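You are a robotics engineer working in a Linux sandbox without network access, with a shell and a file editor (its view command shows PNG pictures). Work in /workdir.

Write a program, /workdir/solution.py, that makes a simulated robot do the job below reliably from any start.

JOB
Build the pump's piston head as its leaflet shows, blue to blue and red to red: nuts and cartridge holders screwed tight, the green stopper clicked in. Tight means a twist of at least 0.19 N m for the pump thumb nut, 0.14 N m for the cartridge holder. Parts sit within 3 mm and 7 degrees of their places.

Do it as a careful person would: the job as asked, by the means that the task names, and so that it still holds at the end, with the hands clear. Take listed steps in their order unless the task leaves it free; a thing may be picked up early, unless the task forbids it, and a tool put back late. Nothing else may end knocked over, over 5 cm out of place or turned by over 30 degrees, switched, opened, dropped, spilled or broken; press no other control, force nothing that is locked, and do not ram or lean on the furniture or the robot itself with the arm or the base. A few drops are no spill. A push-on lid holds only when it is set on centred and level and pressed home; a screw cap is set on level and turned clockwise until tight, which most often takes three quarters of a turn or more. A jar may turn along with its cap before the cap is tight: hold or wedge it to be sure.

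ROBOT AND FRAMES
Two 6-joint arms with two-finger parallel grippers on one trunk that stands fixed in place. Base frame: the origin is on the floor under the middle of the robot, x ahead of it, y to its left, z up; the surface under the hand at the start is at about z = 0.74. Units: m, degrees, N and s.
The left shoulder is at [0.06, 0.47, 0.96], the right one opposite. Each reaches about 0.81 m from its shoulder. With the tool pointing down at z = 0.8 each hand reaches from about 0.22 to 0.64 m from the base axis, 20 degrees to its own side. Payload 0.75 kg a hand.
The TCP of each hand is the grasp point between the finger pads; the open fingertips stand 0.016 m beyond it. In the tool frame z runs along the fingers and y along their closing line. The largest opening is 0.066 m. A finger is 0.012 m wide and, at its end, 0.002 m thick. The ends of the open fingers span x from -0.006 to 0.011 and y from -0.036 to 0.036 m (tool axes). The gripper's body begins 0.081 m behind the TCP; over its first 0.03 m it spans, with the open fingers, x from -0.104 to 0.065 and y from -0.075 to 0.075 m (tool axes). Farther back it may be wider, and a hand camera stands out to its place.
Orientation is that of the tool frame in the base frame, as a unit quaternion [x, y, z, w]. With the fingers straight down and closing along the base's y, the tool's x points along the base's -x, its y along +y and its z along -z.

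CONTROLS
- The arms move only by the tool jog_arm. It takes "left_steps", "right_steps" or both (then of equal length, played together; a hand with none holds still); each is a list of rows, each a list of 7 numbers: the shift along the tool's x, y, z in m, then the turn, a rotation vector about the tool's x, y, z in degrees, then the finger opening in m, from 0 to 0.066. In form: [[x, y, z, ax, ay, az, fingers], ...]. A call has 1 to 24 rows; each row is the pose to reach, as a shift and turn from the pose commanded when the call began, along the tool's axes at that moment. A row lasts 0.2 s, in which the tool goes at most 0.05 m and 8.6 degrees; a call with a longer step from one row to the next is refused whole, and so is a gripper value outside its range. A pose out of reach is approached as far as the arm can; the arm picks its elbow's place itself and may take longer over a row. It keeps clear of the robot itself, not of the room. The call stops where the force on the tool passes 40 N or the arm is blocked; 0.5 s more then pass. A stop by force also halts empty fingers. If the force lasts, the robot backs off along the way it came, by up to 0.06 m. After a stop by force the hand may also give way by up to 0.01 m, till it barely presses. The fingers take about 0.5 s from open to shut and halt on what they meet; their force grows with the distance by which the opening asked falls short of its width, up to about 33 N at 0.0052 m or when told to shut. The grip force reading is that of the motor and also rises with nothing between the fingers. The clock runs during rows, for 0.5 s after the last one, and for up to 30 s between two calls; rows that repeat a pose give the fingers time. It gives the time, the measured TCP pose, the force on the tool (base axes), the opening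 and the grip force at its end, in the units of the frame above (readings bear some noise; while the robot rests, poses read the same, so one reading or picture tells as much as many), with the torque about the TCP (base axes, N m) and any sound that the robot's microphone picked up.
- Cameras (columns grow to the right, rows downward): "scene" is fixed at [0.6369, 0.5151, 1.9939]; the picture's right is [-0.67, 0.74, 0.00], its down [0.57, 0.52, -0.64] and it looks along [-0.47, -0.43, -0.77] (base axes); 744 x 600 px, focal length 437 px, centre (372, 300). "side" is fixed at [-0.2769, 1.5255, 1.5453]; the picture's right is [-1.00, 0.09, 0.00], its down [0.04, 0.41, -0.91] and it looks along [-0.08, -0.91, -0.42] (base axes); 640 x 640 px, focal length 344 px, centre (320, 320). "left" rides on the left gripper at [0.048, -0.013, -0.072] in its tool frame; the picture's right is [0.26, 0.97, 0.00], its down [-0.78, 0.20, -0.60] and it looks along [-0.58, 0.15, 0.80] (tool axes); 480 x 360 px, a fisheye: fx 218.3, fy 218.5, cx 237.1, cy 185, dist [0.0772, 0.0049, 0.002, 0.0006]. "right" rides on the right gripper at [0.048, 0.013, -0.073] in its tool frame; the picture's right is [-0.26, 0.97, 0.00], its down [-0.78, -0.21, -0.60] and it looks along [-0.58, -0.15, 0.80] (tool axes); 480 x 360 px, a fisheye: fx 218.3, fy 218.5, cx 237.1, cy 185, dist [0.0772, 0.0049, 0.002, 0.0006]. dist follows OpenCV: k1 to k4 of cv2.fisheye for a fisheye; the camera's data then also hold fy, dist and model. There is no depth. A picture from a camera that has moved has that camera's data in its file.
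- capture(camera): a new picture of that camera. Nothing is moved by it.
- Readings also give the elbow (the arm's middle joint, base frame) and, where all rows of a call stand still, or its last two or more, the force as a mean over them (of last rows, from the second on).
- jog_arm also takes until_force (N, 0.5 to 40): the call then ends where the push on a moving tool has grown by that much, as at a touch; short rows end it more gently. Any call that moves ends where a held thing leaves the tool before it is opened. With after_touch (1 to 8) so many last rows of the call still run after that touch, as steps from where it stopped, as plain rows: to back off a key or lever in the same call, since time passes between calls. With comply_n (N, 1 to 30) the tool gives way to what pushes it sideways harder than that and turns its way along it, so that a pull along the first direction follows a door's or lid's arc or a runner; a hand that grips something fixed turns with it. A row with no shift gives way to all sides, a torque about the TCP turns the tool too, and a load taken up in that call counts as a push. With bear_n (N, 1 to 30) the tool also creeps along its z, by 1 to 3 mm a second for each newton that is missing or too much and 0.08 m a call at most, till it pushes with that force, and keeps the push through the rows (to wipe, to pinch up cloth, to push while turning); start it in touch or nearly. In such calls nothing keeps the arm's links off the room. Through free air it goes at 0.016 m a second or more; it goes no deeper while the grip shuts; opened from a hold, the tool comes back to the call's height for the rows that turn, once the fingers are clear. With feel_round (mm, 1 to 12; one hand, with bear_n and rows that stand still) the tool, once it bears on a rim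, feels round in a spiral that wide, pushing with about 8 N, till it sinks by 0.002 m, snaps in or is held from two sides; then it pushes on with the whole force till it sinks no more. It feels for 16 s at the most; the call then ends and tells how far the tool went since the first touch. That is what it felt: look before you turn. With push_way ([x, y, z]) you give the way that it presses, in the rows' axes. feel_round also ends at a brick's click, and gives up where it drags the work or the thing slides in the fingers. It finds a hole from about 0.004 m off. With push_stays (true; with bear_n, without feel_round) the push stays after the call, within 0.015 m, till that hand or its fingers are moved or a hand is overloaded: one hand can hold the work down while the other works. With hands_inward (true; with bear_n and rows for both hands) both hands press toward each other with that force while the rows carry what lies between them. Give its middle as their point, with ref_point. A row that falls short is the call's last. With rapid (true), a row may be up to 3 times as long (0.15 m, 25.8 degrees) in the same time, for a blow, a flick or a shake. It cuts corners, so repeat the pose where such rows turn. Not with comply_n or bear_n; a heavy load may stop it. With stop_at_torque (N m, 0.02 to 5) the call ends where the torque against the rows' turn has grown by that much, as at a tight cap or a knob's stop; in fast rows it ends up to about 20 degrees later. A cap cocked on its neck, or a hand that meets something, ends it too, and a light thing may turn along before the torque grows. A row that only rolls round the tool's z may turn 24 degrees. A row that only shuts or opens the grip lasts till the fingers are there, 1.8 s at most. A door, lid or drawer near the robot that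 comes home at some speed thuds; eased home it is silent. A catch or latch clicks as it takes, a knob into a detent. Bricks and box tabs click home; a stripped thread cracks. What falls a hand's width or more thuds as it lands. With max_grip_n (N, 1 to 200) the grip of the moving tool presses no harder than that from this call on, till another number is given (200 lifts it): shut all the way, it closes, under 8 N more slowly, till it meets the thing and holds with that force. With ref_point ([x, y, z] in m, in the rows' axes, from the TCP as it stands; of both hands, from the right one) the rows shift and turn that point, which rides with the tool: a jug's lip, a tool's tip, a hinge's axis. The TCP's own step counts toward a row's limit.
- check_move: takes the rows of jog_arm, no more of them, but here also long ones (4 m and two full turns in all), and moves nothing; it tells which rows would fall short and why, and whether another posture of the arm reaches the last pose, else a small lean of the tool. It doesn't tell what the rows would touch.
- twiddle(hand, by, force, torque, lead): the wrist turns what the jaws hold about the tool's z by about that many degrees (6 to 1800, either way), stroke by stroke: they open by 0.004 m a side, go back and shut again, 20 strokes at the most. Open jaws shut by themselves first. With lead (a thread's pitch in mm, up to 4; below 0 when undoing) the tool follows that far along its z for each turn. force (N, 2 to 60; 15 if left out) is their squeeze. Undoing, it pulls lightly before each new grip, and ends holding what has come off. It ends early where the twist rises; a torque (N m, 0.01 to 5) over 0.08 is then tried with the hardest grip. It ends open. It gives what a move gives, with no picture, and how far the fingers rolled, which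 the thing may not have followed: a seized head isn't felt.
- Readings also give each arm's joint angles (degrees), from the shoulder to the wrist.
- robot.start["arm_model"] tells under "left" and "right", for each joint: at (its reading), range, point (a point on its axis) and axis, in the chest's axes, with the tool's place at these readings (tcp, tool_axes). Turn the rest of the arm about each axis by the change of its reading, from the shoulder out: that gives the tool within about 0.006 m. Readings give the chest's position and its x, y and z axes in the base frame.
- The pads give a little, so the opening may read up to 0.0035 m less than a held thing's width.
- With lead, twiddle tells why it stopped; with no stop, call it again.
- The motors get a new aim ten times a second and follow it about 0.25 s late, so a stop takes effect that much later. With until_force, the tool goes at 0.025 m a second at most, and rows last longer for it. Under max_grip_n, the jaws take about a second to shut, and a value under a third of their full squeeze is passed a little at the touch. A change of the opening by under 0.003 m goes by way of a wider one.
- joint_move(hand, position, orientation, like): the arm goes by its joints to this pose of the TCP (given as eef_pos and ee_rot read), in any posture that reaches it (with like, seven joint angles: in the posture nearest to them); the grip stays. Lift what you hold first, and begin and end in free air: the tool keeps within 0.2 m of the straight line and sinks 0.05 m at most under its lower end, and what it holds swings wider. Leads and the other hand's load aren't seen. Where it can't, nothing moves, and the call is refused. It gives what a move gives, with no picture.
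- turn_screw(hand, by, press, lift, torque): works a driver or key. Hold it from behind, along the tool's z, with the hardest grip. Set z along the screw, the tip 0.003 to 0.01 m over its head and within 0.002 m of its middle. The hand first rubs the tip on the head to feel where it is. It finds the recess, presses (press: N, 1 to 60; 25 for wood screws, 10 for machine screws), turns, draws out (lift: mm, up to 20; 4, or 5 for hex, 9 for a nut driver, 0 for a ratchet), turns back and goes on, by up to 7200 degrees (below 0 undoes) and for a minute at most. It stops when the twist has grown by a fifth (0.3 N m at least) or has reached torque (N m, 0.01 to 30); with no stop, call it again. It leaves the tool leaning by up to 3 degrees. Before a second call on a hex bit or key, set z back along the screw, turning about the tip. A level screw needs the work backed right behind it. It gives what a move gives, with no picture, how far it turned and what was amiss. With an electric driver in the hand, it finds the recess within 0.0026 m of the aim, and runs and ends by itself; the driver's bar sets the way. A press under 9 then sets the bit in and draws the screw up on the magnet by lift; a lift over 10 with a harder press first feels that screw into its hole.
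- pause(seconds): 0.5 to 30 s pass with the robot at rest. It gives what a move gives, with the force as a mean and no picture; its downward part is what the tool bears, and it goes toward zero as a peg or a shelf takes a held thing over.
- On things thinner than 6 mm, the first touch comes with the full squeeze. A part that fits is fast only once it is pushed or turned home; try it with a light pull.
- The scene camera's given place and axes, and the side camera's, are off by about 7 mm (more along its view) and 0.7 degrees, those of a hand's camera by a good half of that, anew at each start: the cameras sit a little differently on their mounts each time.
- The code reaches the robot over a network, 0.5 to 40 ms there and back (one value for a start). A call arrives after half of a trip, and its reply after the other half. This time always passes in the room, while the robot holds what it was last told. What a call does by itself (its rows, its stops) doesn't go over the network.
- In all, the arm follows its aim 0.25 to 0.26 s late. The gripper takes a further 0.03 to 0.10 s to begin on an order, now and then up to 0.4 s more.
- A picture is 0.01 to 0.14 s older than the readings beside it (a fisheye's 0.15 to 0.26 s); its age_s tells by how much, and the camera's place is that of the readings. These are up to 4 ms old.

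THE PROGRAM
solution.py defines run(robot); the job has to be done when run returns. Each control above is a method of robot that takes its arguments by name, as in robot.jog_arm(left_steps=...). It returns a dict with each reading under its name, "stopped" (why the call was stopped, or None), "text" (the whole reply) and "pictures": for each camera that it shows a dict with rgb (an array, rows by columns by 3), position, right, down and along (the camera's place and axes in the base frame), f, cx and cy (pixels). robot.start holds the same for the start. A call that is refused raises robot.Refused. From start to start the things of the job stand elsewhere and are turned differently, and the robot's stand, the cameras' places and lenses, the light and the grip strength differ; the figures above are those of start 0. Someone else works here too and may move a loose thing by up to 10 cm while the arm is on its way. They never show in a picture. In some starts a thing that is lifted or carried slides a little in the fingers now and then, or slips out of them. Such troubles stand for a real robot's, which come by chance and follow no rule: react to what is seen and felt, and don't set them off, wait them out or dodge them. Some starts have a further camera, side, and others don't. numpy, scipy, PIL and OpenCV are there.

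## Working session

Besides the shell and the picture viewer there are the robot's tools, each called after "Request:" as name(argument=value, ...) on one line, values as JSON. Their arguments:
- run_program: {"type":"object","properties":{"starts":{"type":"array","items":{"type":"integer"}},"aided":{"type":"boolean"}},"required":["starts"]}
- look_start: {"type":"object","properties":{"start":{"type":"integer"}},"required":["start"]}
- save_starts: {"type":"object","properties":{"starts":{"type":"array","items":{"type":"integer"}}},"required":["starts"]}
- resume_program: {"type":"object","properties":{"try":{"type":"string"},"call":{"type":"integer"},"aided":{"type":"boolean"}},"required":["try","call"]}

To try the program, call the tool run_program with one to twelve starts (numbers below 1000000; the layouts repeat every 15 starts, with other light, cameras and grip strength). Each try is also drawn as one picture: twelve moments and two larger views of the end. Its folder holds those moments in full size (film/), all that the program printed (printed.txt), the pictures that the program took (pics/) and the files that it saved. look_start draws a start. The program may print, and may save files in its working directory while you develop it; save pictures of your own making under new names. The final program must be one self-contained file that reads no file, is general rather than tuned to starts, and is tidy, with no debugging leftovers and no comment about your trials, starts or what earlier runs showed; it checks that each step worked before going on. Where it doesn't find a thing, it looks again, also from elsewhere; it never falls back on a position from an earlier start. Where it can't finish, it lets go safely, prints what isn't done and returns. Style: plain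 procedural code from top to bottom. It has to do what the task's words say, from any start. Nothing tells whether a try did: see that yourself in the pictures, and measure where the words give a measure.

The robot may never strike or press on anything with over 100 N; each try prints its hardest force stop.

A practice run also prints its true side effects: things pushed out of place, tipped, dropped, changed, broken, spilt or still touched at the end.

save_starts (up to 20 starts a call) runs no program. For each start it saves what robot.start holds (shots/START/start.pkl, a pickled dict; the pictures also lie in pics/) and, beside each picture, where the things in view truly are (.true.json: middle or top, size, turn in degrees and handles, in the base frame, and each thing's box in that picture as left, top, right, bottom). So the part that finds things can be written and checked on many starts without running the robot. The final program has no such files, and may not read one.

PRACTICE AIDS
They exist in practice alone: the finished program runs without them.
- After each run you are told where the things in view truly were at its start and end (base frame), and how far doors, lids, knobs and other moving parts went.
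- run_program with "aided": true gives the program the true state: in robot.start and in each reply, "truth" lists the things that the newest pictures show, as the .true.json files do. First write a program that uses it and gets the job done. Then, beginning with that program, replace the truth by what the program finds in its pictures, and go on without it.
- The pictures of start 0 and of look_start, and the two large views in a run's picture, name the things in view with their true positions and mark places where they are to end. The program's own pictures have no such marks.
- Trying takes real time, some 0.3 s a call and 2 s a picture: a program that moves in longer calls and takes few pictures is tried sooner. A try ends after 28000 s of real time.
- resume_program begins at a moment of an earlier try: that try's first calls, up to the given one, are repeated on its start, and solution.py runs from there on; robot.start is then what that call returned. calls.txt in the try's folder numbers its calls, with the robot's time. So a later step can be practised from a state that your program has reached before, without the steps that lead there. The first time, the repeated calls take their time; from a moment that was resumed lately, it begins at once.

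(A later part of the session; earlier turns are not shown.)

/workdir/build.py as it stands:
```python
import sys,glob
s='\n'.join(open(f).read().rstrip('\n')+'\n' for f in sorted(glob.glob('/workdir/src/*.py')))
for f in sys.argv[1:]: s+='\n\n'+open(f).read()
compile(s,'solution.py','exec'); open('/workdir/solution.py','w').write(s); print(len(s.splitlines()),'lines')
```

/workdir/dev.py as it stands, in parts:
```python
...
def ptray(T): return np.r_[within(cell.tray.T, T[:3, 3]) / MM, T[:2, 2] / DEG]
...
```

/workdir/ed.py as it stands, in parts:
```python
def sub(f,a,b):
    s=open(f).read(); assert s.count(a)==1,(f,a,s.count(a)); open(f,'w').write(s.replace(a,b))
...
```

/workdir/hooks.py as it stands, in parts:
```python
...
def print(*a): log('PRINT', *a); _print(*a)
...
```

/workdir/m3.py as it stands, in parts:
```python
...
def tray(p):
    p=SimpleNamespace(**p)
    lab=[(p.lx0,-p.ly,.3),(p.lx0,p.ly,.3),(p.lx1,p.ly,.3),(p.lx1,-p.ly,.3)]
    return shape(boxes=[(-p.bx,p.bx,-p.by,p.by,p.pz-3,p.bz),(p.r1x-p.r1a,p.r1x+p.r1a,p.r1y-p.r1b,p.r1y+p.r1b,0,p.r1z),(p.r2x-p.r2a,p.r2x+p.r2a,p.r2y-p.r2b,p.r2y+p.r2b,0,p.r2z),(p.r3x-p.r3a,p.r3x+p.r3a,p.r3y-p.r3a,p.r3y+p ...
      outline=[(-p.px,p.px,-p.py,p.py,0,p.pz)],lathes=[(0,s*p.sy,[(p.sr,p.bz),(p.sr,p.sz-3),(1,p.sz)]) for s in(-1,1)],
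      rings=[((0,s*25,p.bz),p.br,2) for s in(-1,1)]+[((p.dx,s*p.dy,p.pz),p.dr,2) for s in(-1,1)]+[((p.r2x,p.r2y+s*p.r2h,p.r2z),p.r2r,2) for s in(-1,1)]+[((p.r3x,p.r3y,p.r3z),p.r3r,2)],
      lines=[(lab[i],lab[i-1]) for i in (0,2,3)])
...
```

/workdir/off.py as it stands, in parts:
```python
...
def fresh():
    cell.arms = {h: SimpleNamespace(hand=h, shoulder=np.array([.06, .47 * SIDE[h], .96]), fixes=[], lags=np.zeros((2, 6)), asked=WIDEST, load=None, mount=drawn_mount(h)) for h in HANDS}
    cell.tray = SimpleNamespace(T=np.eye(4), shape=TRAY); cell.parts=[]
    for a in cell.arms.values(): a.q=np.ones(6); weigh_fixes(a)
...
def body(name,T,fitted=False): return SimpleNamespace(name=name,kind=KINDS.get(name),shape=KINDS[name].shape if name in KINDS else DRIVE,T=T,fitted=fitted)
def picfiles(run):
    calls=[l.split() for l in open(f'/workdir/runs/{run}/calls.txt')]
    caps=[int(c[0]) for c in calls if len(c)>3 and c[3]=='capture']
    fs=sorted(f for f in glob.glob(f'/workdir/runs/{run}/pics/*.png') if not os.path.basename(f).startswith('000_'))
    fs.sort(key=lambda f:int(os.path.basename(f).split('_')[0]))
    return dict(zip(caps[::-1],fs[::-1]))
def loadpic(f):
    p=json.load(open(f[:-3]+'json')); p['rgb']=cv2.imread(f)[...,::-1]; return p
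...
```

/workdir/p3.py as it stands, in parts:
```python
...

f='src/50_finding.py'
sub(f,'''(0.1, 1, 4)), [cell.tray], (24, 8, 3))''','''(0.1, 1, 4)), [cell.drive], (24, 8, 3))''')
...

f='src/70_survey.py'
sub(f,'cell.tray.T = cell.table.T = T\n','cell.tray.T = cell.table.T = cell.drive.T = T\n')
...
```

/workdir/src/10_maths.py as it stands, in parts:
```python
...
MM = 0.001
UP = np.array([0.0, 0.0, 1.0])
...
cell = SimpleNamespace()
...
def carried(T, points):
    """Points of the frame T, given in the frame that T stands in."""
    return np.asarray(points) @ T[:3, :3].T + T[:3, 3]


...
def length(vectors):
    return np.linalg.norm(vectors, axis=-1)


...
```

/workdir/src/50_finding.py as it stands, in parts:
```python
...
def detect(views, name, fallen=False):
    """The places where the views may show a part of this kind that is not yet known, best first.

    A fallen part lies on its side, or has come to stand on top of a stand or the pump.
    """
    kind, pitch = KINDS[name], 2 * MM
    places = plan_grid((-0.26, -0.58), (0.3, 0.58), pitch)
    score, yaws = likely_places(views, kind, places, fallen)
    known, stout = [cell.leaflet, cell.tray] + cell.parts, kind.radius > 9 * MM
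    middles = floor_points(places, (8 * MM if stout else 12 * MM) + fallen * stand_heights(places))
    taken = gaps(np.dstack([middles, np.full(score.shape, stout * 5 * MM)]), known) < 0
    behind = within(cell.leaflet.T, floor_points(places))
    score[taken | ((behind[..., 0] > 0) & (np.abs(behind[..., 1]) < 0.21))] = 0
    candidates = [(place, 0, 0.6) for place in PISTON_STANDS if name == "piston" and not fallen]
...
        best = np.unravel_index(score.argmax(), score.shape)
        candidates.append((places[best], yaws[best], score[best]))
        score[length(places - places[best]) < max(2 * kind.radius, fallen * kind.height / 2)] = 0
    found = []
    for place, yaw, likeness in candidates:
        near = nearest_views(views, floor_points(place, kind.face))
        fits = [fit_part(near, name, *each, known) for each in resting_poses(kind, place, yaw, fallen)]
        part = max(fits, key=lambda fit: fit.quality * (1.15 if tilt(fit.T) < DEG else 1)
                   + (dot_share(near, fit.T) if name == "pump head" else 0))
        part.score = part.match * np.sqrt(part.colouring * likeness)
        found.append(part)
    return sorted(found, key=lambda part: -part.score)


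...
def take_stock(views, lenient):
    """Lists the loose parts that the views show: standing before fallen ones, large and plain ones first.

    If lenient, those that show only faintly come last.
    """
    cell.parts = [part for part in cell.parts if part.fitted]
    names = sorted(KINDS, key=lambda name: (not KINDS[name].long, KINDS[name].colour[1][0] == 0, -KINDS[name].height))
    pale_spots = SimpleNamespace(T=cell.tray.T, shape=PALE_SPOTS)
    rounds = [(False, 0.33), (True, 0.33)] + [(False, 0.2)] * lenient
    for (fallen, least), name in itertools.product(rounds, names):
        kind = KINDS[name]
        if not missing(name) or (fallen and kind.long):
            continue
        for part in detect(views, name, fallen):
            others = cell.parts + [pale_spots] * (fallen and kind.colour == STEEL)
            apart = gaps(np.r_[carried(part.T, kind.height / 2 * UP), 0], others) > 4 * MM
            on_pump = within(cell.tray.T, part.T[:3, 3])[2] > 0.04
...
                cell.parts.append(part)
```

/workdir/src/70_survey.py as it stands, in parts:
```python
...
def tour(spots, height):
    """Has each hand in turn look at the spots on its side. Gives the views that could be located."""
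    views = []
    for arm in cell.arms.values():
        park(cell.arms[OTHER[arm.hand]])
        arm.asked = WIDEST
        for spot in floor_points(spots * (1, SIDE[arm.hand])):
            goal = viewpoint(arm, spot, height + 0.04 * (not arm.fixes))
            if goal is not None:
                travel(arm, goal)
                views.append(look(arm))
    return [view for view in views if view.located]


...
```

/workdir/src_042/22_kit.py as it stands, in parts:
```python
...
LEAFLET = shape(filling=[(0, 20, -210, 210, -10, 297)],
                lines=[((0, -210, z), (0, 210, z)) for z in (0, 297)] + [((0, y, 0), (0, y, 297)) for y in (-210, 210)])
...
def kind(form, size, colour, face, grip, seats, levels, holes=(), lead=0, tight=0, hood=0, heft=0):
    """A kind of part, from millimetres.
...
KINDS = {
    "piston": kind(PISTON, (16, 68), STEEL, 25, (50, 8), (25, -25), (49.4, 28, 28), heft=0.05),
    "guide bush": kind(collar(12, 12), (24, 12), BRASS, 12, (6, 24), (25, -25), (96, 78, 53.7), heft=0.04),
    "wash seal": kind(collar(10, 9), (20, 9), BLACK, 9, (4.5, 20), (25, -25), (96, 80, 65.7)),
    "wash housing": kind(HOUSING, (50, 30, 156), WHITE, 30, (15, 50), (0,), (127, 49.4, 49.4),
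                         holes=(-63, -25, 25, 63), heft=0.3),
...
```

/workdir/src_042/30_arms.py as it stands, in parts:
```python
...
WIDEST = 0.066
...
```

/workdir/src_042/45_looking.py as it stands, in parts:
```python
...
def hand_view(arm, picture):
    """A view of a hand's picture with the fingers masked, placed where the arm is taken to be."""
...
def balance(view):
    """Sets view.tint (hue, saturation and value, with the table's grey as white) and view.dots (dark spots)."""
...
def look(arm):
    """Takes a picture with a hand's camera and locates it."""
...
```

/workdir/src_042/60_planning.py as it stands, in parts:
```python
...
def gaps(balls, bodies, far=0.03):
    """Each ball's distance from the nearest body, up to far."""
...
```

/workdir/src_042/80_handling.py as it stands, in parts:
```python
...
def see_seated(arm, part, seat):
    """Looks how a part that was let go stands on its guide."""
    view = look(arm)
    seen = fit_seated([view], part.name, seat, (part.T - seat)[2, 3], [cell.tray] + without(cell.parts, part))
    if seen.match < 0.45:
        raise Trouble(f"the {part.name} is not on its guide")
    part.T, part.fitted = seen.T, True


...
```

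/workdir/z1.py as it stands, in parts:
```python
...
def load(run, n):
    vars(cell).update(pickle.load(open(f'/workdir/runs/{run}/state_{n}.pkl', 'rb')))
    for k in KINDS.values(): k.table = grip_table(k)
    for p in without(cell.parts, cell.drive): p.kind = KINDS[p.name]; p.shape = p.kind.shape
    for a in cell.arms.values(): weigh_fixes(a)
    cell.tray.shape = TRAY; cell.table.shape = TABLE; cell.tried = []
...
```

```bash
cd /workdir && python3 - <<'E'
from ed import *
sub('src/70_survey.py', '''Gives the views that could be located."""''', '''Gives its views from its first fix on."""''')
sub('src/70_survey.py', '''                views.append(look(arm))
    return [view for view in views if view.located]''', '''                view = look(arm)
                if arm.fixes:
                    views.append(view)
    return views''')
sub('src/50_finding.py', 'while len(candidates) < (7 if fallen else 5) and', 'while len(candidates) < (5 if kind.long else 9) and')
sub('src/50_finding.py', '[(False, 0.2)] * lenient', '[(False, 0.18)] * lenient')
E
cat > y19.py <<'E'
from off import *
for f in sys.argv[1:]:
    run = f.split('/')[1]; d = pickle.load(open(f, 'rb')); files = picfiles(run); fresh(); cell.tray.T = d['tray']
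    cell.leaflet = SimpleNamespace(T=d['leaflet'], shape=LEAFLET); views = []
    for n, hand, C, q, mount in d['views']:
        a = cell.arms[hand]; a.q, a.opening, a.mount = q, WIDEST, mount
        v = hand_view(a, loadpic(files[n])); v.C = C; balance(v); views.append(v)
    cell.parts = old = [body(*p) for p in d['parts']]; cell.drive = [p for p in cell.parts if p.name == 'drive block'][0]
    t = time.process_time(); take_stock(views, len(views) > 20); t = time.process_time() - t
    far = lambda A, B: [(p.name, round(getattr(p, 'score', 0), 2), ptray(p.T).round()) for p in A if not any(p.name == o.name and length((p.T - o.T)[:3, 3]) < 2 * MM for o in B)]
    ph = max(((round(float(p.score), 2), name, ptray(p.T).round()[:2].tolist()) for name, k in KINDS.items() if not k.long for p in detect(views, name) if gaps(np.r_[carried(p.T, k.height / 2 * UP), 0], cell.parts) > 4 * MM), default=None)
    print(f[5:], len(views), 'cpu %.0f' % t, 'new', far(cell.parts, old), 'lost', far(old, cell.parts), 'holders', [round(float(p.score), 2) for p in cell.parts if p.name == 'cartridge holder' and not p.fitted], 'phantom', ph, flush=True)
E
export OMP_NUM_THREADS=1; L=$(ls runs/044_*/stock* runs/028_start156/stock_{4,8}?.pkl runs/030_start171/stock_{4,8}?.pkl runs/034_start201/stock_{4,8}?.pkl runs/042_*/stock_4?.pkl 2>/dev/null); time (python3 y19.py $(echo "$L" | sed -n '1~2p') > /tmp/a.txt 2>&1 & python3 y19.py $(echo "$L" | sed -n '2~2p') > /tmp/b.txt 2>&1; wait); cat /tmp/a.txt /tmp/b.txt | sort | cut -c1-330
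```

```text
028_start156/stock_42.pkl 18 cpu 16 new [] lost [] holders [0.67] phantom (0.37, 'wash seal', [121.0, 227.0])
028_start156/stock_80.pkl 36 cpu 21 new [('cartridge holder', np.float64(0.29), array([ 142., -265.,   -6.,   -0.,    0.]))] lost [] holders [0.66, 0.29] phantom (0.28, 'wash seal', [114.0, 249.0])
030_start171/stock_42.pkl 18 cpu 13 new [] lost [] holders [0.68, 0.38] phantom (0.28, 'wash seal', [121.0, 227.0])
034_start201/stock_42.pkl 18 cpu 12 new [] lost [] holders [0.71, 0.49] phantom (0.25, 'wash seal', [117.0, 243.0])
042_start213/stock_42.pkl 18 cpu 11 new [] lost [] holders [0.67, 0.53] phantom (0.21, 'piston', [-59.0, 313.0])
042_start214/stock_42.pkl 18 cpu 11 new [] lost [] holders [0.65, 0.64] phantom (0.33, 'wash seal', [134.0, 228.0])
042_start215/stock_42.pkl 18 cpu 12 new [] lost [] holders [0.64, 0.61] phantom (0.24, 'piston', [-57.0, 238.0])
042_start216/stock_42.pkl 18 cpu 12 new [] lost [] holders [0.72, 0.47] phantom (0.26, 'piston', [-78.0, 243.0])
042_start217/stock_42.pkl 18 cpu 11 new [] lost [] holders [0.64, 0.59] phantom (0.28, 'piston', [-58.0, 313.0])
042_start218/stock_42.pkl 18 cpu 13 new [] lost [] holders [0.63, 0.57] phantom (0.23, 'piston', [-59.0, 312.0])
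042_start219/stock_42.pkl 18 cpu 11 new [] lost [] holders [0.7, 0.67] phantom (0.21, 'piston', [-58.0, 310.0])
042_start220/stock_42.pkl 18 cpu 11 new [] lost [] holders [0.69, 0.67] phantom (0.23, 'piston', [-218.0, -170.0])
042_start221/stock_42.pkl 18 cpu 12 new [] lost [] holders [0.64, 0.6] phantom (0.32, 'wash seal', [123.0, -153.0])
042_start222/stock_42.pkl 18 cpu 12 new [] lost [] holders [0.67, 0.62] phantom (0.22, 'piston', [-58.0, 237.0])
042_start223/stock_42.pkl 18 cpu 12 new [] lost [] holders [0.69, 0.64] phantom (0.22, 'piston', [-58.0, 310.0])
042_start224/stock_42.pkl 18 cpu 12 new [] lost [] holders [0.62, 0.56] phantom (0.22, 'piston', [-59.0, 312.0])
044_start227/stock_42.pkl 18 cpu 19 new [] lost [] holders [] phantom (0.29, 'inlet cartridge', [-56.0, -397.0])
044_start227/stock_80.pkl 36 cpu 24 new [] lost [] holders [0.39, 0.27] phantom (0.23, 'wash seal', [165.0, -136.0])
044_start231/stock_42.pkl 18 cpu 16 new [] lost [] holders [0.67] phantom (0.28, 'wash seal', [117.0, 185.0])
044_start231/stock_80.pkl 36 cpu 22 new [] lost [] holders [0.64, 0.26] phantom (0.29, 'wash seal', [114.0, 185.0])
real	4m26.004s
user	8m3.830s
sys	0m7.194s
```

```bash
cd /workdir && python3 build.py && python3 chk.py && cp -r src src_045 && cp solution.py sol_045.py && diff sol_043.py solution.py
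```

```text
1861 lines
attrs never read set()
long lines []
[]
8a9
> import copy
109a111,117
> def level_motion(points, targets):
>     """The level shift and turn that take points nearest to their targets."""
>     points, targets = np.multiply(points, (1, 1, 0)), np.multiply(targets, (1, 1, 0))
>     a, b = points - points.mean(0), targets - targets.mean(0)
>     return pose(targets.mean(0), rot_z(np.arctan2(np.cross(a, b)[:, 2].sum(), (a * b).sum()))) @ pose(-points.mean(0))
> 
> 
845a854,867
> def refine_tray(views, rough):
>     """The tray's pose from where its edges put these views; the rough one if they don't fit."""
>     landmarks, fits = [SimpleNamespace(T=rough, shape=form) for form in (TRAY, DRIVE)], []
>     for view in views:
>         guesses = [copy.copy(view) for _ in range(9)]
>         for guess, y in zip(guesses, np.linspace(-0.12, 0.12, 9)):
>             guess.C = shifted(view.C, y * rough[:3, 1])
>             fit_camera(guess, landmarks, [], spread((20, 15, 5), 3.5), (40, 16, 8, 3))
>         fits.append(max(guesses, key=lambda each: each.match))
>     if min(each.match for each in fits) < 0.5:
>         return rough
>     return level_motion([each.C[:3, 3] for each in fits], [view.C[:3, 3] for view in views]) @ rough
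> 
> 
972c994
<     while len(candidates) < (7 if fallen else 5) and score.max() > 0.12:
---
>     while len(candidates) < (5 if kind.long else 9) and score.max() > 0.12:
992,993c1014,1018
< def take_stock(views):
<     """Lists the loose parts that the views show: standing before fallen ones, large and plain ones first."""
---
> def take_stock(views, lenient):
>     """Lists the loose parts that the views show: standing before fallen ones, large and plain ones first.
> 
>     If lenient, those that show only faintly come last.
>     """
997c1022,1023
<     for fallen, name in itertools.product((False, True), names):
---
>     rounds = [(False, 0.33), (True, 0.33)] + [(False, 0.18)] * lenient
>     for (fallen, least), name in itertools.product(rounds, names):
1005c1031
<             if missing(name) and apart and part.score > (0.45 if kind.long or on_pump else 0.33):
---
>             if missing(name) and apart and part.score > (0.45 if kind.long or on_pump else least):
1292c1318
<     """Has each hand in turn look at the spots on its side. Gives the views."""
---
>     """Has each hand in turn look at the spots on its side. Gives its views from its first fix on."""
1301c1327,1329
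<                 views.append(look(arm))
---
>                 view = look(arm)
>                 if arm.fixes:
>                     views.append(view)
1317,1318c1345,1346
<             cell.tray.T = cell.table.T = cell.drive.T = T
<             cell.leaflet = SimpleNamespace(T=T @ pose((0.12, 0, 0), rot_y(28 * DEG)),
---
>             cell.tray.T = cell.table.T = cell.drive.T = refine_tray(views[-2:], T)
>             cell.leaflet = SimpleNamespace(T=cell.tray.T @ pose((0.12, 0, 0), rot_y(28 * DEG)),
1329,1332c1357
<     read = np.array([T[:3, 3] for _, T in fixes]) * (1, 1, 0)
<     seen = read + np.array([fix.error[:3] for fix, _ in fixes]) * (1, 1, 0)
<     a, b = seen - seen.mean(0), read - read.mean(0)
<     correction = pose(read.mean(0), rot_z(np.arctan2(np.cross(a, b)[:, 2].sum(), (a * b).sum()))) @ pose(-seen.mean(0))
---
>     correction = level_motion([T[:3, 3] + fix.error[:3] for fix, T in fixes], [T[:3, 3] for _, T in fixes])
1359c1384
<     for shift, height in (((0, 0), 0.18), ((0.06, 0.08), 0.14)):
---
>     for shift, height, lenient in (((0, 0), 0.18, False), ((0.06, 0.08), 0.14, True)):
1375c1400
<         take_stock(views)
---
>         take_stock(views, lenient)
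```

Request:
run_program(starts=[237,238,239,240,241,242,243,244,245,246,247,248])

```text
start 237: the program ran to its end; ended at 1322 s after 635 calls; force stops 0; side effects: none; picture: runs/045_start237/film.png
truly, at the start (base frame, m): pump piston middle [0.44, 0.3, 0.78], turned -90.0 degrees; guide bush middle [0.267, 0.168, 0.746], turned 165.0 degrees; wash seal middle [0.596, 0.155, 0.75], turned -65.0 degrees; piston seal middle [0.428, 0.125, 0.75], turned 179.0 degrees; pump piston middle [0.44, 0.25, 0.78], turned -90.0 degrees; guide bush middle [0.261, 0.283, 0.746], turned -21.0 degrees; wash seal middle [0.263, 0.04, 0.744], turned -81.0 degrees; piston seal middle [0.314, 0.232, 0.75], turned 75.0 degrees; wash housing middle [0.524, 0.194, 0.761], turned 75.0 degrees; pump head middle [0.54, -0.225, 0.767], turned -90.0 degrees; inlet check cartridge middle [0.271, -0.149, 0.756], turned 174.0 degrees; outlet check cartridge middle [0.47, -0.288, 0.762], turned 138.0 degrees; pump thumb nut middle [0.317, -0.011, 0.754], turned 123.0 degrees; cartridge holder middle [0.335, -0.11, 0.765], turned 2.0 degrees; pump thumb nut middle [0.329, 0.173, 0.754], turned -98.0 degrees; cartridge holder middle [0.359, -0.327, 0.765], turned -99.0 degrees
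truly, at the end (base frame, m): wash housing middle [0.506, 0.0, 0.811], turned 90.0 degrees; pump head middle [0.506, 0.0, 0.847], turned -90.0 degrees; outlet check cartridge middle [0.507, -0.025, 0.866], turned 133.0 degrees; pump thumb nut middle [0.506, 0.063, 0.868], turned 58.0 degrees; cartridge holder middle [0.506, 0.025, 0.879], turned 17.0 degrees; pump thumb nut middle [0.506, -0.063, 0.868], turned 168.0 degrees; cartridge holder middle [0.506, -0.025, 0.879], turned -168.0 degrees; purge stopper middle [0.506, 0.0, 0.882], turned -26.0 degrees
The piston head is built.

start 238: the program ran to its end; ended at 1494 s after 714 calls; force stops 0; side effects: none; picture: runs/045_start238/film.png
truly, at the start (base frame, m): pump piston middle [0.49, 0.25, 0.78], turned -90.0 degrees; guide bush middle [0.387, 0.021, 0.752], turned -151.0 degrees; wash seal middle [0.375, 0.252, 0.75], turned 36.0 degrees; piston seal middle [0.563, 0.282, 0.75], turned -62.0 degrees; pump piston middle [0.49, 0.2, 0.78], turned -90.0 degrees; guide bush middle [0.449, 0.104, 0.752], turned -59.0 degrees; wash seal middle [0.521, 0.359, 0.744], turned -104.0 degrees; piston seal middle [0.361, 0.1, 0.75], turned 71.0 degrees; wash housing middle [0.59, 0.175, 0.761], turned -90.0 degrees; pump head middle [0.59, -0.275, 0.767], turned -90.0 degrees; inlet check cartridge middle [0.418, -0.285, 0.762], turned 104.0 degrees; outlet check cartridge middle [0.43, -0.325, 0.762], turned 106.0 degrees; pump thumb nut middle [0.325, -0.194, 0.748], turned 4.0 degrees; cartridge holder middle [0.378, -0.308, 0.765], turned -76.0 degrees; pump thumb nut middle [0.647, -0.201, 0.754], turned 179.0 degrees; cartridge holder middle [0.37, -0.242, 0.765], turned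 -114.0 degrees
truly, at the end (base frame, m): wash housing middle [0.555, -0.049, 0.811], turned 90.0 degrees; pump head middle [0.556, -0.049, 0.847], turned -90.0 degrees; inlet check cartridge middle [0.556, -0.024, 0.866], turned -147.0 degrees; outlet check cartridge middle [0.556, -0.073, 0.866], turned 168.0 degrees; cartridge holder middle [0.556, -0.074, 0.879], turned 4.0 degrees; pump thumb nut middle [0.555, 0.014, 0.868], turned 96.0 degrees; cartridge holder middle [0.556, -0.024, 0.879], turned -24.0 degrees; purge stopper middle [0.556, -0.049, 0.883], turned 118.0 degrees
Looking again, as a move was stopped in row 8 (right hand): the held thing left the tool; the commanded pose is now the measured one.
The piston head is built.

start 239: the program ran to its end; ended at 1621 s after 839 calls; force stops 0; side effects: none; picture: runs/045_start239/film.png
truly, at the start (base frame, m): pump piston middle [0.49, 0.35, 0.78], turned -90.0 degrees; guide bush middle [0.412, 0.447, 0.746], turned 44.0 degrees; wash seal middle [0.442, 0.275, 0.75], turned 141.0 degrees; piston seal middle [0.454, 0.047, 0.75], turned -119.0 degrees; pump piston middle [0.49, 0.3, 0.78], turned -90.0 degrees; guide bush middle [0.362, 0.223, 0.752], turned -153.0 degrees; wash seal middle [0.642, 0.237, 0.75], turned -172.0 degrees; piston seal middle [0.466, -0.07, 0.75], turned 2.0 degrees; wash housing middle [0.59, 0.275, 0.761], turned -90.0 degrees; pump head middle [0.58, -0.146, 0.767], turned 52.0 degrees; inlet check cartridge middle [0.388, -0.091, 0.762], turned 176.0 degrees; outlet check cartridge middle [0.606, -0.282, 0.762], turned -72.0 degrees; pump thumb nut middle [0.401, 0.178, 0.754], turned -173.0 degrees; cartridge holder middle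 [0.441, -0.262, 0.765], turned 147.0 degrees; pump thumb nut middle [0.333, -0.028, 0.75], turned -120.0 degrees; cartridge holder middle [0.33, -0.079, 0.759], turned 50.0 degrees
truly, at the end (base frame, m): pump piston middle [0.555, 0.025, 0.808], turned -162.0 degrees; guide bush middle [0.555, 0.075, 0.806], turned -101.0 degrees; pump piston middle [0.555, 0.075, 0.808], turned -100.0 degrees; wash housing middle [0.556, 0.05, 0.811], turned -89.0 degrees; pump head middle [0.556, 0.05, 0.847], turned -89.0 degrees; pump thumb nut middle [0.555, 0.113, 0.868], turned 151.0 degrees; cartridge holder middle [0.556, 0.025, 0.879], turned 73.0 degrees; pump thumb nut middle [0.556, -0.013, 0.868], turned -72.0 degrees; cartridge holder middle [0.555, 0.075, 0.879], turned 70.0 degrees; purge stopper middle [0.556, 0.05, 0.882], turned 82.0 degrees
Looking again, as a move was stopped in row 6 (left hand): the held thing left the tool; the commanded pose is now the measured one.
The piston head is built.

start 240: the program ran to its end; ended at 1349 s after 682 calls; force stops 0; side effects: none; picture: runs/045_start240/film.png
truly, at the start (base frame, m): pump piston middle [0.44, 0.3, 0.78], turned -90.0 degrees; guide bush middle [0.261, 0.045, 0.746], turned -16.0 degrees; wash seal middle [0.455, 0.216, 0.75], turned 18.0 degrees; piston seal middle [0.394, 0.378, 0.744], turned -123.0 degrees; pump piston middle [0.44, 0.25, 0.78], turned -90.0 degrees; guide bush middle [0.265, -0.129, 0.746], turned -71.0 degrees; wash seal middle [0.488, 0.273, 0.75], turned -81.0 degrees; piston seal middle [0.311, 0.185, 0.75], turned 64.0 degrees; wash housing middle [0.54, 0.225, 0.761], turned -90.0 degrees; pump head middle [0.54, -0.225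, 0.767], turned -90.0 degrees; inlet check cartridge middle [0.342, -0.278, 0.762], turned -88.0 degrees; outlet check cartridge middle [0.335, -0.313, 0.762], turned 106.0 degrees; pump thumb nut middle [0.398, 0.227, 0.754], turned -95.0 degrees; cartridge holder middle [0.41, -0.06, 0.765], turned 156.0 degrees; pump thumb nut middle [0.405, -0.296, 0.754], turned 25.0 degrees; cartridge holder middle [0.325, -0.232, 0.765], turned -51.0 degrees
truly, at the end (base frame, m): pump piston middle [0.506, -0.025, 0.808], turned -57.0 degrees; pump piston middle [0.506, 0.025, 0.808], turned -177.0 degrees; wash housing middle [0.506, 0.001, 0.811], turned -90.0 degrees; pump head middle [0.506, 0.001, 0.847], turned -90.0 degrees; outlet check cartridge middle [0.507, -0.024, 0.866], turned 52.0 degrees; pump thumb nut middle [0.506, 0.063, 0.868], turned -176.0 degrees; cartridge holder middle [0.506, 0.026, 0.879], turned 171.0 degrees; pump thumb nut middle [0.506, -0.063, 0.868], turned 3.0 degrees; cartridge holder middle [0.506, -0.024, 0.879], turned -106.0 degrees; purge stopper middle [0.506, 0.001, 0.882], turned 40.0 degrees
Looking again, as a move was stopped in row 6 (left hand): the held thing left the tool; the commanded pose is now the measured one.
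The piston head is built.

start 241: the program ran to its end; ended at 568 s after 392 calls; force stops 0; side effects: none; picture: runs/045_start241/film.png
truly, at the start (base frame, m): pump piston middle [0.44, 0.3, 0.78], turned -90.0 degrees; guide bush middle [0.358, 0.211, 0.752], turned -160.0 degrees; wash seal middle [0.487, 0.312, 0.75], turned 11.0 degrees; piston seal middle [0.359, 0.139, 0.75], turned 139.0 degrees; pump piston middle [0.44, 0.25, 0.78], turned -90.0 degrees; guide bush middle [0.59, -0.086, 0.752], turned -100.0 degrees; wash seal middle [0.478, 0.199, 0.75], turned 52.0 degrees; piston seal middle [0.368, 0.081, 0.75], turned 46.0 degrees; wash housing middle [0.552, 0.261, 0.761], turned 81.0 degrees; pump head middle [0.54, -0.225, 0.767], turned -90.0 degrees; inlet check cartridge middle [0.462, -0.141, 0.762], turned 63.0 degrees; outlet check cartridge middle [0.322, 0.054, 0.762], turned 21.0 degrees; pump thumb nut middle [0.559, 0.149, 0.754], turned 70.0 degrees; cartridge holder middle [0.273, -0.117, 0.759], turned -117.0 degrees; pump thumb nut middle [0.281, 0.141, 0.748], turned -137.0 degrees; cartridge holder middle [0.406, -0.237, 0.765], turned -13.0 degrees
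truly, at the end (base frame, m): pump piston middle [0.505, -0.025, 0.808], turned -67.0 degrees; guide bush middle [0.505, 0.025, 0.806], turned -149.0 degrees; wash seal middle [0.487, 0.312, 0.75], turned 11.0 degrees; piston seal middle [0.359, 0.139, 0.75], turned 139.0 degrees; pump piston middle [0.505, 0.025, 0.808], turned -115.0 degrees; guide bush middle [0.585, -0.056, 0.752], turned -97.0 degrees; wash seal middle [0.478, 0.199, 0.75], turned 52.0 degrees; piston seal middle [0.368, 0.081, 0.75], turned 46.0 degrees; wash housing middle [0.552, 0.261, 0.761], turned 81.0 degrees; pump head middle [0.54, -0.225, 0.767], turned -90.0 degrees; inlet check cartridge middle [0.462, -0.141, 0.762], turned 63.0 degrees; outlet check cartridge middle [0.322, 0.054, 0.762], turned 21.0 degrees; pump thumb nut middle [0.559, 0.149, 0.754], turned 70.0 degrees; cartridge holder middle [0.273, -0.117, 0.759], turned -117.0 degrees; pump thumb nut middle [0.281, 0.141, 0.748], turned -137.0 degrees; cartridge holder middle [0.406, -0.237, 0.765], turned -13.0 degrees
Looking again, as the guide bush is not where it was expected.
Looking again, as no hand can get the guide bush to its place.
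Looking again, as no hand can get the guide bush to its place.
Looking again, as no hand can get the guide bush to its place.
Looking again, as no hand can get the guide bush to its place.
Looking again, as no hand can get the guide bush to its place.
Looking again, as no hand can get the guide bush to its place.
Gave up, as no hand can get the guide bush to its place. Not done: guide bush, wash seal, wash seal, wash housing, piston seal, piston seal, pump head, thumb nut, thumb nut, inlet cartridge, outlet cartridge, cartridge holder, cartridge holder, stopper.

start 242: the program ran to its end; ended at 1422 s after 712 calls; force stops 0; side effects: none; picture: runs/045_start242/film.png
truly, at the start (base frame, m): pump piston middle [0.49, 0.4, 0.78], turned -90.0 degrees; guide bush middle [0.401, 0.378, 0.752], turned 53.0 degrees; wash seal middle [0.331, 0.289, 0.744], turned 12.0 degrees; piston seal middle [0.308, 0.008, 0.744], turned 41.0 degrees; pump piston middle [0.49, 0.35, 0.78], turned -90.0 degrees; guide bush middle [0.313, 0.24, 0.746], turned -9.0 degrees; wash seal middle [0.639, 0.346, 0.75], turned -137.0 degrees; piston seal middle [0.313, 0.364, 0.744], turned 170.0 degrees; wash housing middle [0.577, 0.336, 0.761], turned 89.0 degrees; pump head middle [0.582, -0.172, 0.767], turned -136.0 degrees; outlet check cartridge middle [0.474, -0.226, 0.762], turned -146.0 degrees; pump thumb nut middle [0.403, 0.314, 0.754], turned 126.0 degrees; cartridge holder middle [0.409, -0.124, 0.765], turned -15.0 degrees; pump thumb nut middle [0.36, -0.008, 0.754], turned 169.0 degrees; cartridge holder middle [0.416, 0.054, 0.765], turned 149.0 degrees; purge stopper middle [0.534, -0.05, 0.776], turned 133.0 degrees
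truly, at the end (base frame, m): pump piston middle [0.556, 0.074, 0.808], turned -94.0 degrees; pump piston middle [0.557, 0.124, 0.808], turned -154.0 degrees; wash housing middle [0.556, 0.1, 0.811], turned 90.0 degrees; pump head middle [0.557, 0.099, 0.847], turned -90.0 degrees; pump thumb nut middle [0.557, 0.162, 0.868], turned 62.0 degrees; cartridge holder middle [0.556, 0.074, 0.879], turned -30.0 degrees; pump thumb nut middle [0.556, 0.036, 0.868], turned 153.0 degrees; cartridge holder middle [0.557, 0.124, 0.879], turned 163.0 degrees; purge stopper middle [0.557, 0.099, 0.882], turned 123.0 degrees
The piston head is built.

start 243: the program ran to its end; ended at 1623 s after 835 calls; force stops 0; side effects: none; picture: runs/045_start243/film.png
truly, at the start (base frame, m): pump piston middle [0.49, 0.35, 0.78], turned -90.0 degrees; guide bush middle [0.425, 0.178, 0.752], turned -14.0 degrees; wash seal middle [0.307, 0.148, 0.744], turned -7.0 degrees; piston seal middle [0.43, 0.276, 0.75], turned -153.0 degrees; pump piston middle [0.49, 0.3, 0.78], turned -90.0 degrees; guide bush middle [0.381, -0.137, 0.752], turned -91.0 degrees; wash seal middle [0.391, 0.46, 0.744], turned -13.0 degrees; piston seal middle [0.412, 0.119, 0.75], turned 165.0 degrees; wash housing middle [0.528, 0.474, 0.755], turned 5.0 degrees; pump head middle [0.589, -0.144, 0.767], turned -105.0 degrees; inlet check cartridge middle [0.397, -0.204, 0.762], turned -146.0 degrees; outlet check cartridge middle [0.447, 0.097, 0.762], turned 126.0 degrees; pump thumb nut middle [0.31, 0.201, 0.748], turned -10.0 degrees; cartridge holder middle [0.444, -0.106, 0.765], turned 149.0 degrees; pump thumb nut middle [0.617, 0.205, 0.754], turned 95.0 degrees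; cartridge holder middle [0.445, -0.378, 0.759], turned 144.0 degrees
truly, at the end (base frame, m): pump piston middle [0.555, 0.024, 0.808], turned -72.0 degrees; wash housing middle [0.555, 0.05, 0.811], turned -90.0 degrees; pump head middle [0.555, 0.05, 0.847], turned -91.0 degrees; pump thumb nut middle [0.555, -0.013, 0.868], turned 60.0 degrees; cartridge holder middle [0.555, 0.075, 0.879], turned 169.0 degrees; pump thumb nut middle [0.555, 0.113, 0.868], turned 41.0 degrees; cartridge holder middle [0.555, 0.025, 0.879], turned -80.0 degrees; purge stopper middle [0.555, 0.05, 0.882], turned 122.0 degrees
Looking again, as a move was stopped in row 2 (left hand): the held thing left the tool; the commanded pose is now the measured one.
Looking again, as the guide bush is not where it was expected.
The piston head is built.

start 244: the program ran to its end; ended at 1325 s after 643 calls; force stops 0; side effects: none; picture: runs/045_start244/film.png
truly, at the start (base frame, m): pump piston middle [0.44, 0.3, 0.78], turned -90.0 degrees; guide bush middle [0.326, 0.002, 0.752], turned 173.0 degrees; wash seal middle [0.388, 0.331, 0.75], turned -169.0 degrees; piston seal middle [0.43, 0.137, 0.75], turned 106.0 degrees; pump piston middle [0.44, 0.25, 0.78], turned -90.0 degrees; guide bush middle [0.267, 0.152, 0.746], turned 170.0 degrees; wash seal middle [0.317, 0.088, 0.75], turned 130.0 degrees; piston seal middle [0.399, 0.383, 0.744], turned -60.0 degrees; wash housing middle [0.575, 0.19, 0.761], turned 85.0 degrees; pump head middle [0.54, -0.225, 0.767], turned -90.0 degrees; inlet check cartridge middle [0.358, 0.048, 0.762], turned 104.0 degrees; outlet check cartridge middle [0.417, -0.019, 0.762], turned -177.0 degrees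; pump thumb nut middle [0.266, -0.024, 0.748], turned -27.0 degrees; cartridge holder middle [0.262, 0.072, 0.759], turned -10.0 degrees; pump thumb nut middle [0.595, 0.066, 0.754], turned 68.0 degrees; cartridge holder middle [0.342, -0.328, 0.765], turned 76.0 degrees
truly, at the end (base frame, m): pump piston middle [0.506, -0.025, 0.808], turned -65.0 degrees; guide bush middle [0.506, 0.025, 0.806], turned 128.0 degrees; wash seal middle [0.506, 0.025, 0.816], turned -158.0 degrees; piston seal middle [0.506, 0.025, 0.83], turned 85.0 degrees; pump piston middle [0.506, 0.025, 0.808], turned -115.0 degrees; guide bush middle [0.506, -0.025, 0.806], turned -75.0 degrees; wash seal middle [0.506, -0.025, 0.816], turned 177.0 degrees; piston seal middle [0.506, -0.025, 0.83], turned 0.0 degrees; wash housing middle [0.505, 0.0, 0.811], turned 90.0 degrees; pump head middle [0.506, 0.0, 0.847], turned -90.0 degrees; inlet check cartridge middle [0.506, 0.025, 0.866], turned 123.0 degrees; outlet check cartridge middle [0.506, -0.025, 0.866], turned -172.0 degrees; pump thumb nut middle [0.506, 0.063, 0.868], turned 45.0 degrees; cartridge holder middle [0.506, 0.025, 0.879], turned 55.0 degrees; pump thumb nut middle [0.506, -0.063, 0.868], turned 61.0 degrees; cartridge holder middle [0.506, -0.025, 0.879], turned 21.0 degrees
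The piston head is built.

start 245: the program ran to its end; ended at 1563 s after 709 calls; force stops 0; side effects: none; picture: runs/045_start245/film.png
truly, at the start (base frame, m): pump piston middle [0.49, 0.3, 0.78], turned -90.0 degrees; guide bush middle [0.401, 0.128, 0.752], turned 27.0 degrees; wash seal middle [0.426, 0.329, 0.75], turned -80.0 degrees; piston seal middle [0.37, 0.325, 0.75], turned -46.0 degrees; pump piston middle [0.49, 0.25, 0.78], turned -90.0 degrees; guide bush middle [0.323, 0.152, 0.746], turned -3.0 degrees; wash seal middle [0.454, 0.084, 0.75], turned 56.0 degrees; piston seal middle [0.532, 0.26, 0.75], turned 66.0 degrees; wash housing middle [0.59, 0.225, 0.761], turned -90.0 degrees; pump head middle [0.59, -0.225, 0.767], turned -90.0 degrees; inlet check cartridge middle [0.444, 0.011, 0.762], turned 16.0 degrees; outlet check cartridge middle [0.445, -0.094, 0.762], turned 117.0 degrees; pump thumb nut middle [0.328, -0.024, 0.748], turned -82.0 degrees; cartridge holder middle [0.393, -0.053, 0.765], turned -122.0 degrees; pump thumb nut middle [0.437, -0.294, 0.754], turned 42.0 degrees; cartridge holder middle [0.39, -0.103, 0.765], turned -29.0 degrees
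truly, at the end (base frame, m): pump piston middle [0.556, -0.025, 0.808], turned 175.0 degrees; guide bush middle [0.557, 0.024, 0.806], turned -6.0 degrees; guide bush middle [0.556, -0.026, 0.806], turned -67.0 degrees; wash seal middle [0.556, 0.024, 0.816], turned 9.0 degrees; piston seal middle [0.556, -0.025, 0.83], turned 164.0 degrees; wash housing middle [0.556, -0.001, 0.811], turned -90.0 degrees; pump head middle [0.556, 0.0, 0.847], turned -90.0 degrees; inlet check cartridge middle [0.556, 0.025, 0.866], turned 17.0 degrees; outlet check cartridge middle [0.556, -0.025, 0.866], turned 150.0 degrees; pump thumb nut middle [0.556, 0.062, 0.868], turned -164.0 degrees; cartridge holder middle [0.556, 0.025, 0.879], turned -121.0 degrees; pump thumb nut middle [0.556, -0.064, 0.868], turned -93.0 degrees; cartridge holder middle [0.556, -0.025, 0.879], turned -79.0 degrees; purge stopper middle [0.556, 0.0, 0.882], turned -39.0 degrees
The piston head is built.

start 246: the program ran to its end; ended at 1639 s after 804 calls; force stops 0; side effects: none; picture: runs/045_start246/film.png
truly, at the start (base frame, m): pump piston middle [0.54, 0.2, 0.78], turned -90.0 degrees; guide bush middle [0.415, 0.04, 0.752], turned 42.0 degrees; wash seal middle [0.546, 0.101, 0.75], turned 148.0 degrees; piston seal middle [0.455, -0.015, 0.75], turned -102.0 degrees; pump piston middle [0.54, 0.15, 0.78], turned -90.0 degrees; guide bush middle [0.521, 0.327, 0.746], turned 159.0 degrees; wash seal middle [0.524, 0.046, 0.75], turned 115.0 degrees; piston seal middle [0.512, -0.102, 0.75], turned -150.0 degrees; wash housing middle [0.64, 0.125, 0.761], turned -90.0 degrees; pump head middle [0.631, -0.31, 0.767], turned -47.0 degrees; inlet check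 cartridge middle [0.357, -0.036, 0.756], turned 102.0 degrees; outlet check cartridge middle [0.444, -0.183, 0.762], turned -25.0 degrees; pump thumb nut middle [0.429, -0.276, 0.754], turned 153.0 degrees; cartridge holder middle [0.747, -0.365, 0.759], turned 155.0 degrees; pump thumb nut middle [0.413, -0.132, 0.754], turned -113.0 degrees; cartridge holder middle [0.492, -0.301, 0.765], turned 59.0 degrees
truly, at the end (base frame, m): pump piston middle [0.608, -0.073, 0.808], turned -124.0 degrees; guide bush middle [0.608, -0.073, 0.806], turned 58.0 degrees; piston seal middle [0.608, -0.123, 0.83], turned -56.0 degrees; pump piston middle [0.608, -0.123, 0.808], turned -154.0 degrees; guide bush middle [0.608, -0.123, 0.806], turned 37.0 degrees; piston seal middle [0.608, -0.073, 0.83], turned -125.0 degrees; wash housing middle [0.608, -0.098, 0.811], turned -90.0 degrees; pump head middle [0.608, -0.098, 0.847], turned -90.0 degrees; inlet check cartridge middle [0.609, -0.073, 0.866], turned 120.0 degrees; outlet check cartridge middle [0.608, -0.123, 0.866], turned 10.0 degrees; pump thumb nut middle [0.608, -0.161, 0.868], turned 170.0 degrees; cartridge holder middle [0.608, -0.073, 0.879], turned -173.0 degrees; pump thumb nut middle [0.608, -0.035, 0.868], turned -89.0 degrees; cartridge holder middle [0.608, -0.123, 0.879], turned 94.0 degrees; purge stopper middle [0.608, -0.098, 0.882], turned 5.0 degrees
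Looking again, as the guide bush is not where it was expected.
The piston head is built.

start 247: the program ran to its end; ended at 1385 s after 672 calls; force stops 0; side effects: none; picture: runs/045_start247/film.png
truly, at the start (base frame, m): pump piston middle [0.44, 0.3, 0.78], turned -90.0 degrees; guide bush middle [0.335, 0.198, 0.752], turned -161.0 degrees; wash seal middle [0.485, 0.291, 0.75], turned -125.0 degrees; piston seal middle [0.275, -0.125, 0.744], turned 62.0 degrees; pump piston middle [0.44, 0.25, 0.78], turned -90.0 degrees; guide bush middle [0.384, 0.264, 0.752], turned 158.0 degrees; wash seal middle [0.48, 0.16, 0.75], turned 163.0 degrees; piston seal middle [0.326, 0.299, 0.75], turned -83.0 degrees; wash housing middle [0.555, 0.198, 0.761], turned 94.0 degrees; pump head middle [0.512, -0.189, 0.767], turned 113.0 degrees; inlet check cartridge middle [0.384, -0.104, 0.762], turned 170.0 degrees; outlet check cartridge middle [0.281, -0.07, 0.756], turned 121.0 degrees; pump thumb nut middle [0.284, -0.227, 0.751], turned -3.0 degrees; cartridge holder middle [0.313, -0.02, 0.765], turned -113.0 degrees; pump thumb nut middle [0.285, 0.126, 0.75], turned -75.0 degrees; cartridge holder middle [0.366, -0.047, 0.765], turned -21.0 degrees
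truly, at the end (base frame, m): pump piston middle [0.506, -0.025, 0.808], turned -62.0 degrees; guide bush middle [0.506, 0.024, 0.806], turned -149.0 degrees; wash seal middle [0.506, -0.025, 0.816], turned 174.0 degrees; piston seal middle [0.505, -0.025, 0.83], turned -35.0 degrees; pump piston middle [0.506, 0.024, 0.808], turned -116.0 degrees; guide bush middle [0.506, -0.025, 0.806], turned 62.0 degrees; wash seal middle [0.506, 0.024, 0.816], turned 144.0 degrees; piston seal middle [0.506, 0.024, 0.83], turned -55.0 degrees; wash housing middle [0.505, -0.001, 0.811], turned 90.0 degrees; pump head middle [0.506, -0.001, 0.847], turned -90.0 degrees; inlet check cartridge middle [0.505, 0.024, 0.866], turned 167.0 degrees; outlet check cartridge middle [0.505, -0.026, 0.866], turned 75.0 degrees; pump thumb nut middle [0.505, -0.063, 0.868], turned -176.0 degrees; cartridge holder middle [0.506, -0.026, 0.879], turned 18.0 degrees; pump thumb nut middle [0.506, 0.063, 0.868], turned 15.0 degrees; cartridge holder middle [0.506, 0.024, 0.879], turned -21.0 degrees
Looking again, as a move was stopped in row 8 (right hand): the held thing left the tool; the commanded pose is now the measured one.
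The piston head is built.

start 248: the program ran to its end; ended at 1377 s after 711 calls; force stops 0; side effects: none; picture: runs/045_start248/film.png
truly, at the start (base frame, m): pump piston middle [0.44, 0.3, 0.78], turned -90.0 degrees; guide bush middle [0.38, -0.032, 0.752], turned -140.0 degrees; wash seal middle [0.279, 0.075, 0.744], turned 157.0 degrees; piston seal middle [0.317, 0.035, 0.75], turned -170.0 degrees; pump piston middle [0.44, 0.25, 0.78], turned -90.0 degrees; guide bush middle [0.47, -0.132, 0.752], turned -113.0 degrees; wash seal middle [0.351, 0.389, 0.744], turned -62.0 degrees; piston seal middle [0.596, 0.089, 0.75], turned 19.0 degrees; wash housing middle [0.551, 0.248, 0.761], turned -104.0 degrees; pump head middle [0.54, -0.225, 0.767], turned -90.0 degrees; inlet check cartridge middle [0.47, -0.264, 0.762], turned 96.0 degrees; outlet check cartridge middle [0.491, -0.297, 0.762], turned -70.0 degrees; pump thumb nut middle [0.327, -0.081, 0.754], turned 1.0 degrees; cartridge holder middle [0.415, -0.108, 0.765], turned -52.0 degrees; pump thumb nut middle [0.318, -0.262, 0.754], turned 140.0 degrees; cartridge holder middle [0.28, -0.166, 0.759], turned -157.0 degrees
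truly, at the end (base frame, m): wash housing middle [0.506, 0.0, 0.811], turned -90.0 degrees; pump head middle [0.507, 0.0, 0.847], turned -90.0 degrees; outlet check cartridge middle [0.506, -0.025, 0.866], turned -63.0 degrees; pump thumb nut middle [0.507, 0.062, 0.868], turned -31.0 degrees; cartridge holder middle [0.507, 0.025, 0.879], turned -37.0 degrees; pump thumb nut middle [0.506, -0.064, 0.868], turned 142.0 degrees; cartridge holder middle [0.507, -0.025, 0.879], turned 138.0 degrees; purge stopper middle [0.507, 0.0, 0.882], turned -104.0 degrees
Looking again, as the wash seal is not where it was expected.
The piston head is built.
```

```bash
cd /workdir && cmp solution.py sol_045.py && echo same && python3 last.py 045; ls; cat last.py
```

```text
same
base1.py
build.py
c1.py
c2.py
c3.py
c4.py
c5.py
cams.pkl
cheat.py
chk.py
d1.py
d2.py
d3.py
data.py
dev.py
dims.json
e1.py
e2.py
e3.py
e4.py
e5.py
e6.py
e7.py
e8.py
e9.py
ed.py
f1.py
f2.py
f3.py
f4.py
f5.py
f6.py
f7.py
fake.py
g1.py
g2.py
gauge.py
gauge2.py
gauge3.py
gauge4.py
gauge5.py
hooks.py
id1.py
id2.py
id3.py
id4.py
kin0.py
labels
last.py
lay.py
lg.sh
m0.py
m1.py
m2.py
m3.py
m4.py
mont.py
off.py
p1.py
p2.py
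p3.py
p4.py
p5.py
pics
pk.sh
r.py
r10.py
runs
s1.py
shots
sn.py
sol_043.py
sol_045.py
solution.py
src
src_018
src_022
src_023
src_024
src_028
src_030
src_033
src_040
src_042
src_045
start0
t1.py
t2.py
t3.py
t4.py
t5.py
t6.py
t7.py
tr.py
track.py
v
w1.sh
w2.py
x1.py
y1.py
y10.py
y11.py
y12.py
y13.py
y14.py
y15.py
y16.py
y17.py
y18.py
y19.py
y2.py
y3.py
y4.py
y5.py
y6.py
y7.py
y8.py
y9.py
z1.py
z2.py
z3.py
z4.py
import sys, glob, os, cv2, numpy as np
ims = []
for d in sorted(glob.glob('runs/%s_*' % sys.argv[1])):
    fs = sorted(glob.glob(d + '/pics/*.png'), key=lambda f: int(os.path.basename(f).split('_')[0]))
    im = cv2.imread(fs[-1])[::-1, ::-1][150:360, 120:360]
    im = cv2.resize(im, None, fx=1.7, fy=1.7, interpolation=cv2.INTER_CUBIC); cv2.putText(im, d[-3:], (5, 22), 0, .7, (0, 255, 255), 2); ims.append(im)
while len(ims) % 4: ims.append(ims[0] * 0)
cv2.imwrite('v/a.png', np.vstack([np.hstack(ims[i:i + 4]) for i in range(0, len(ims), 4)]))
```

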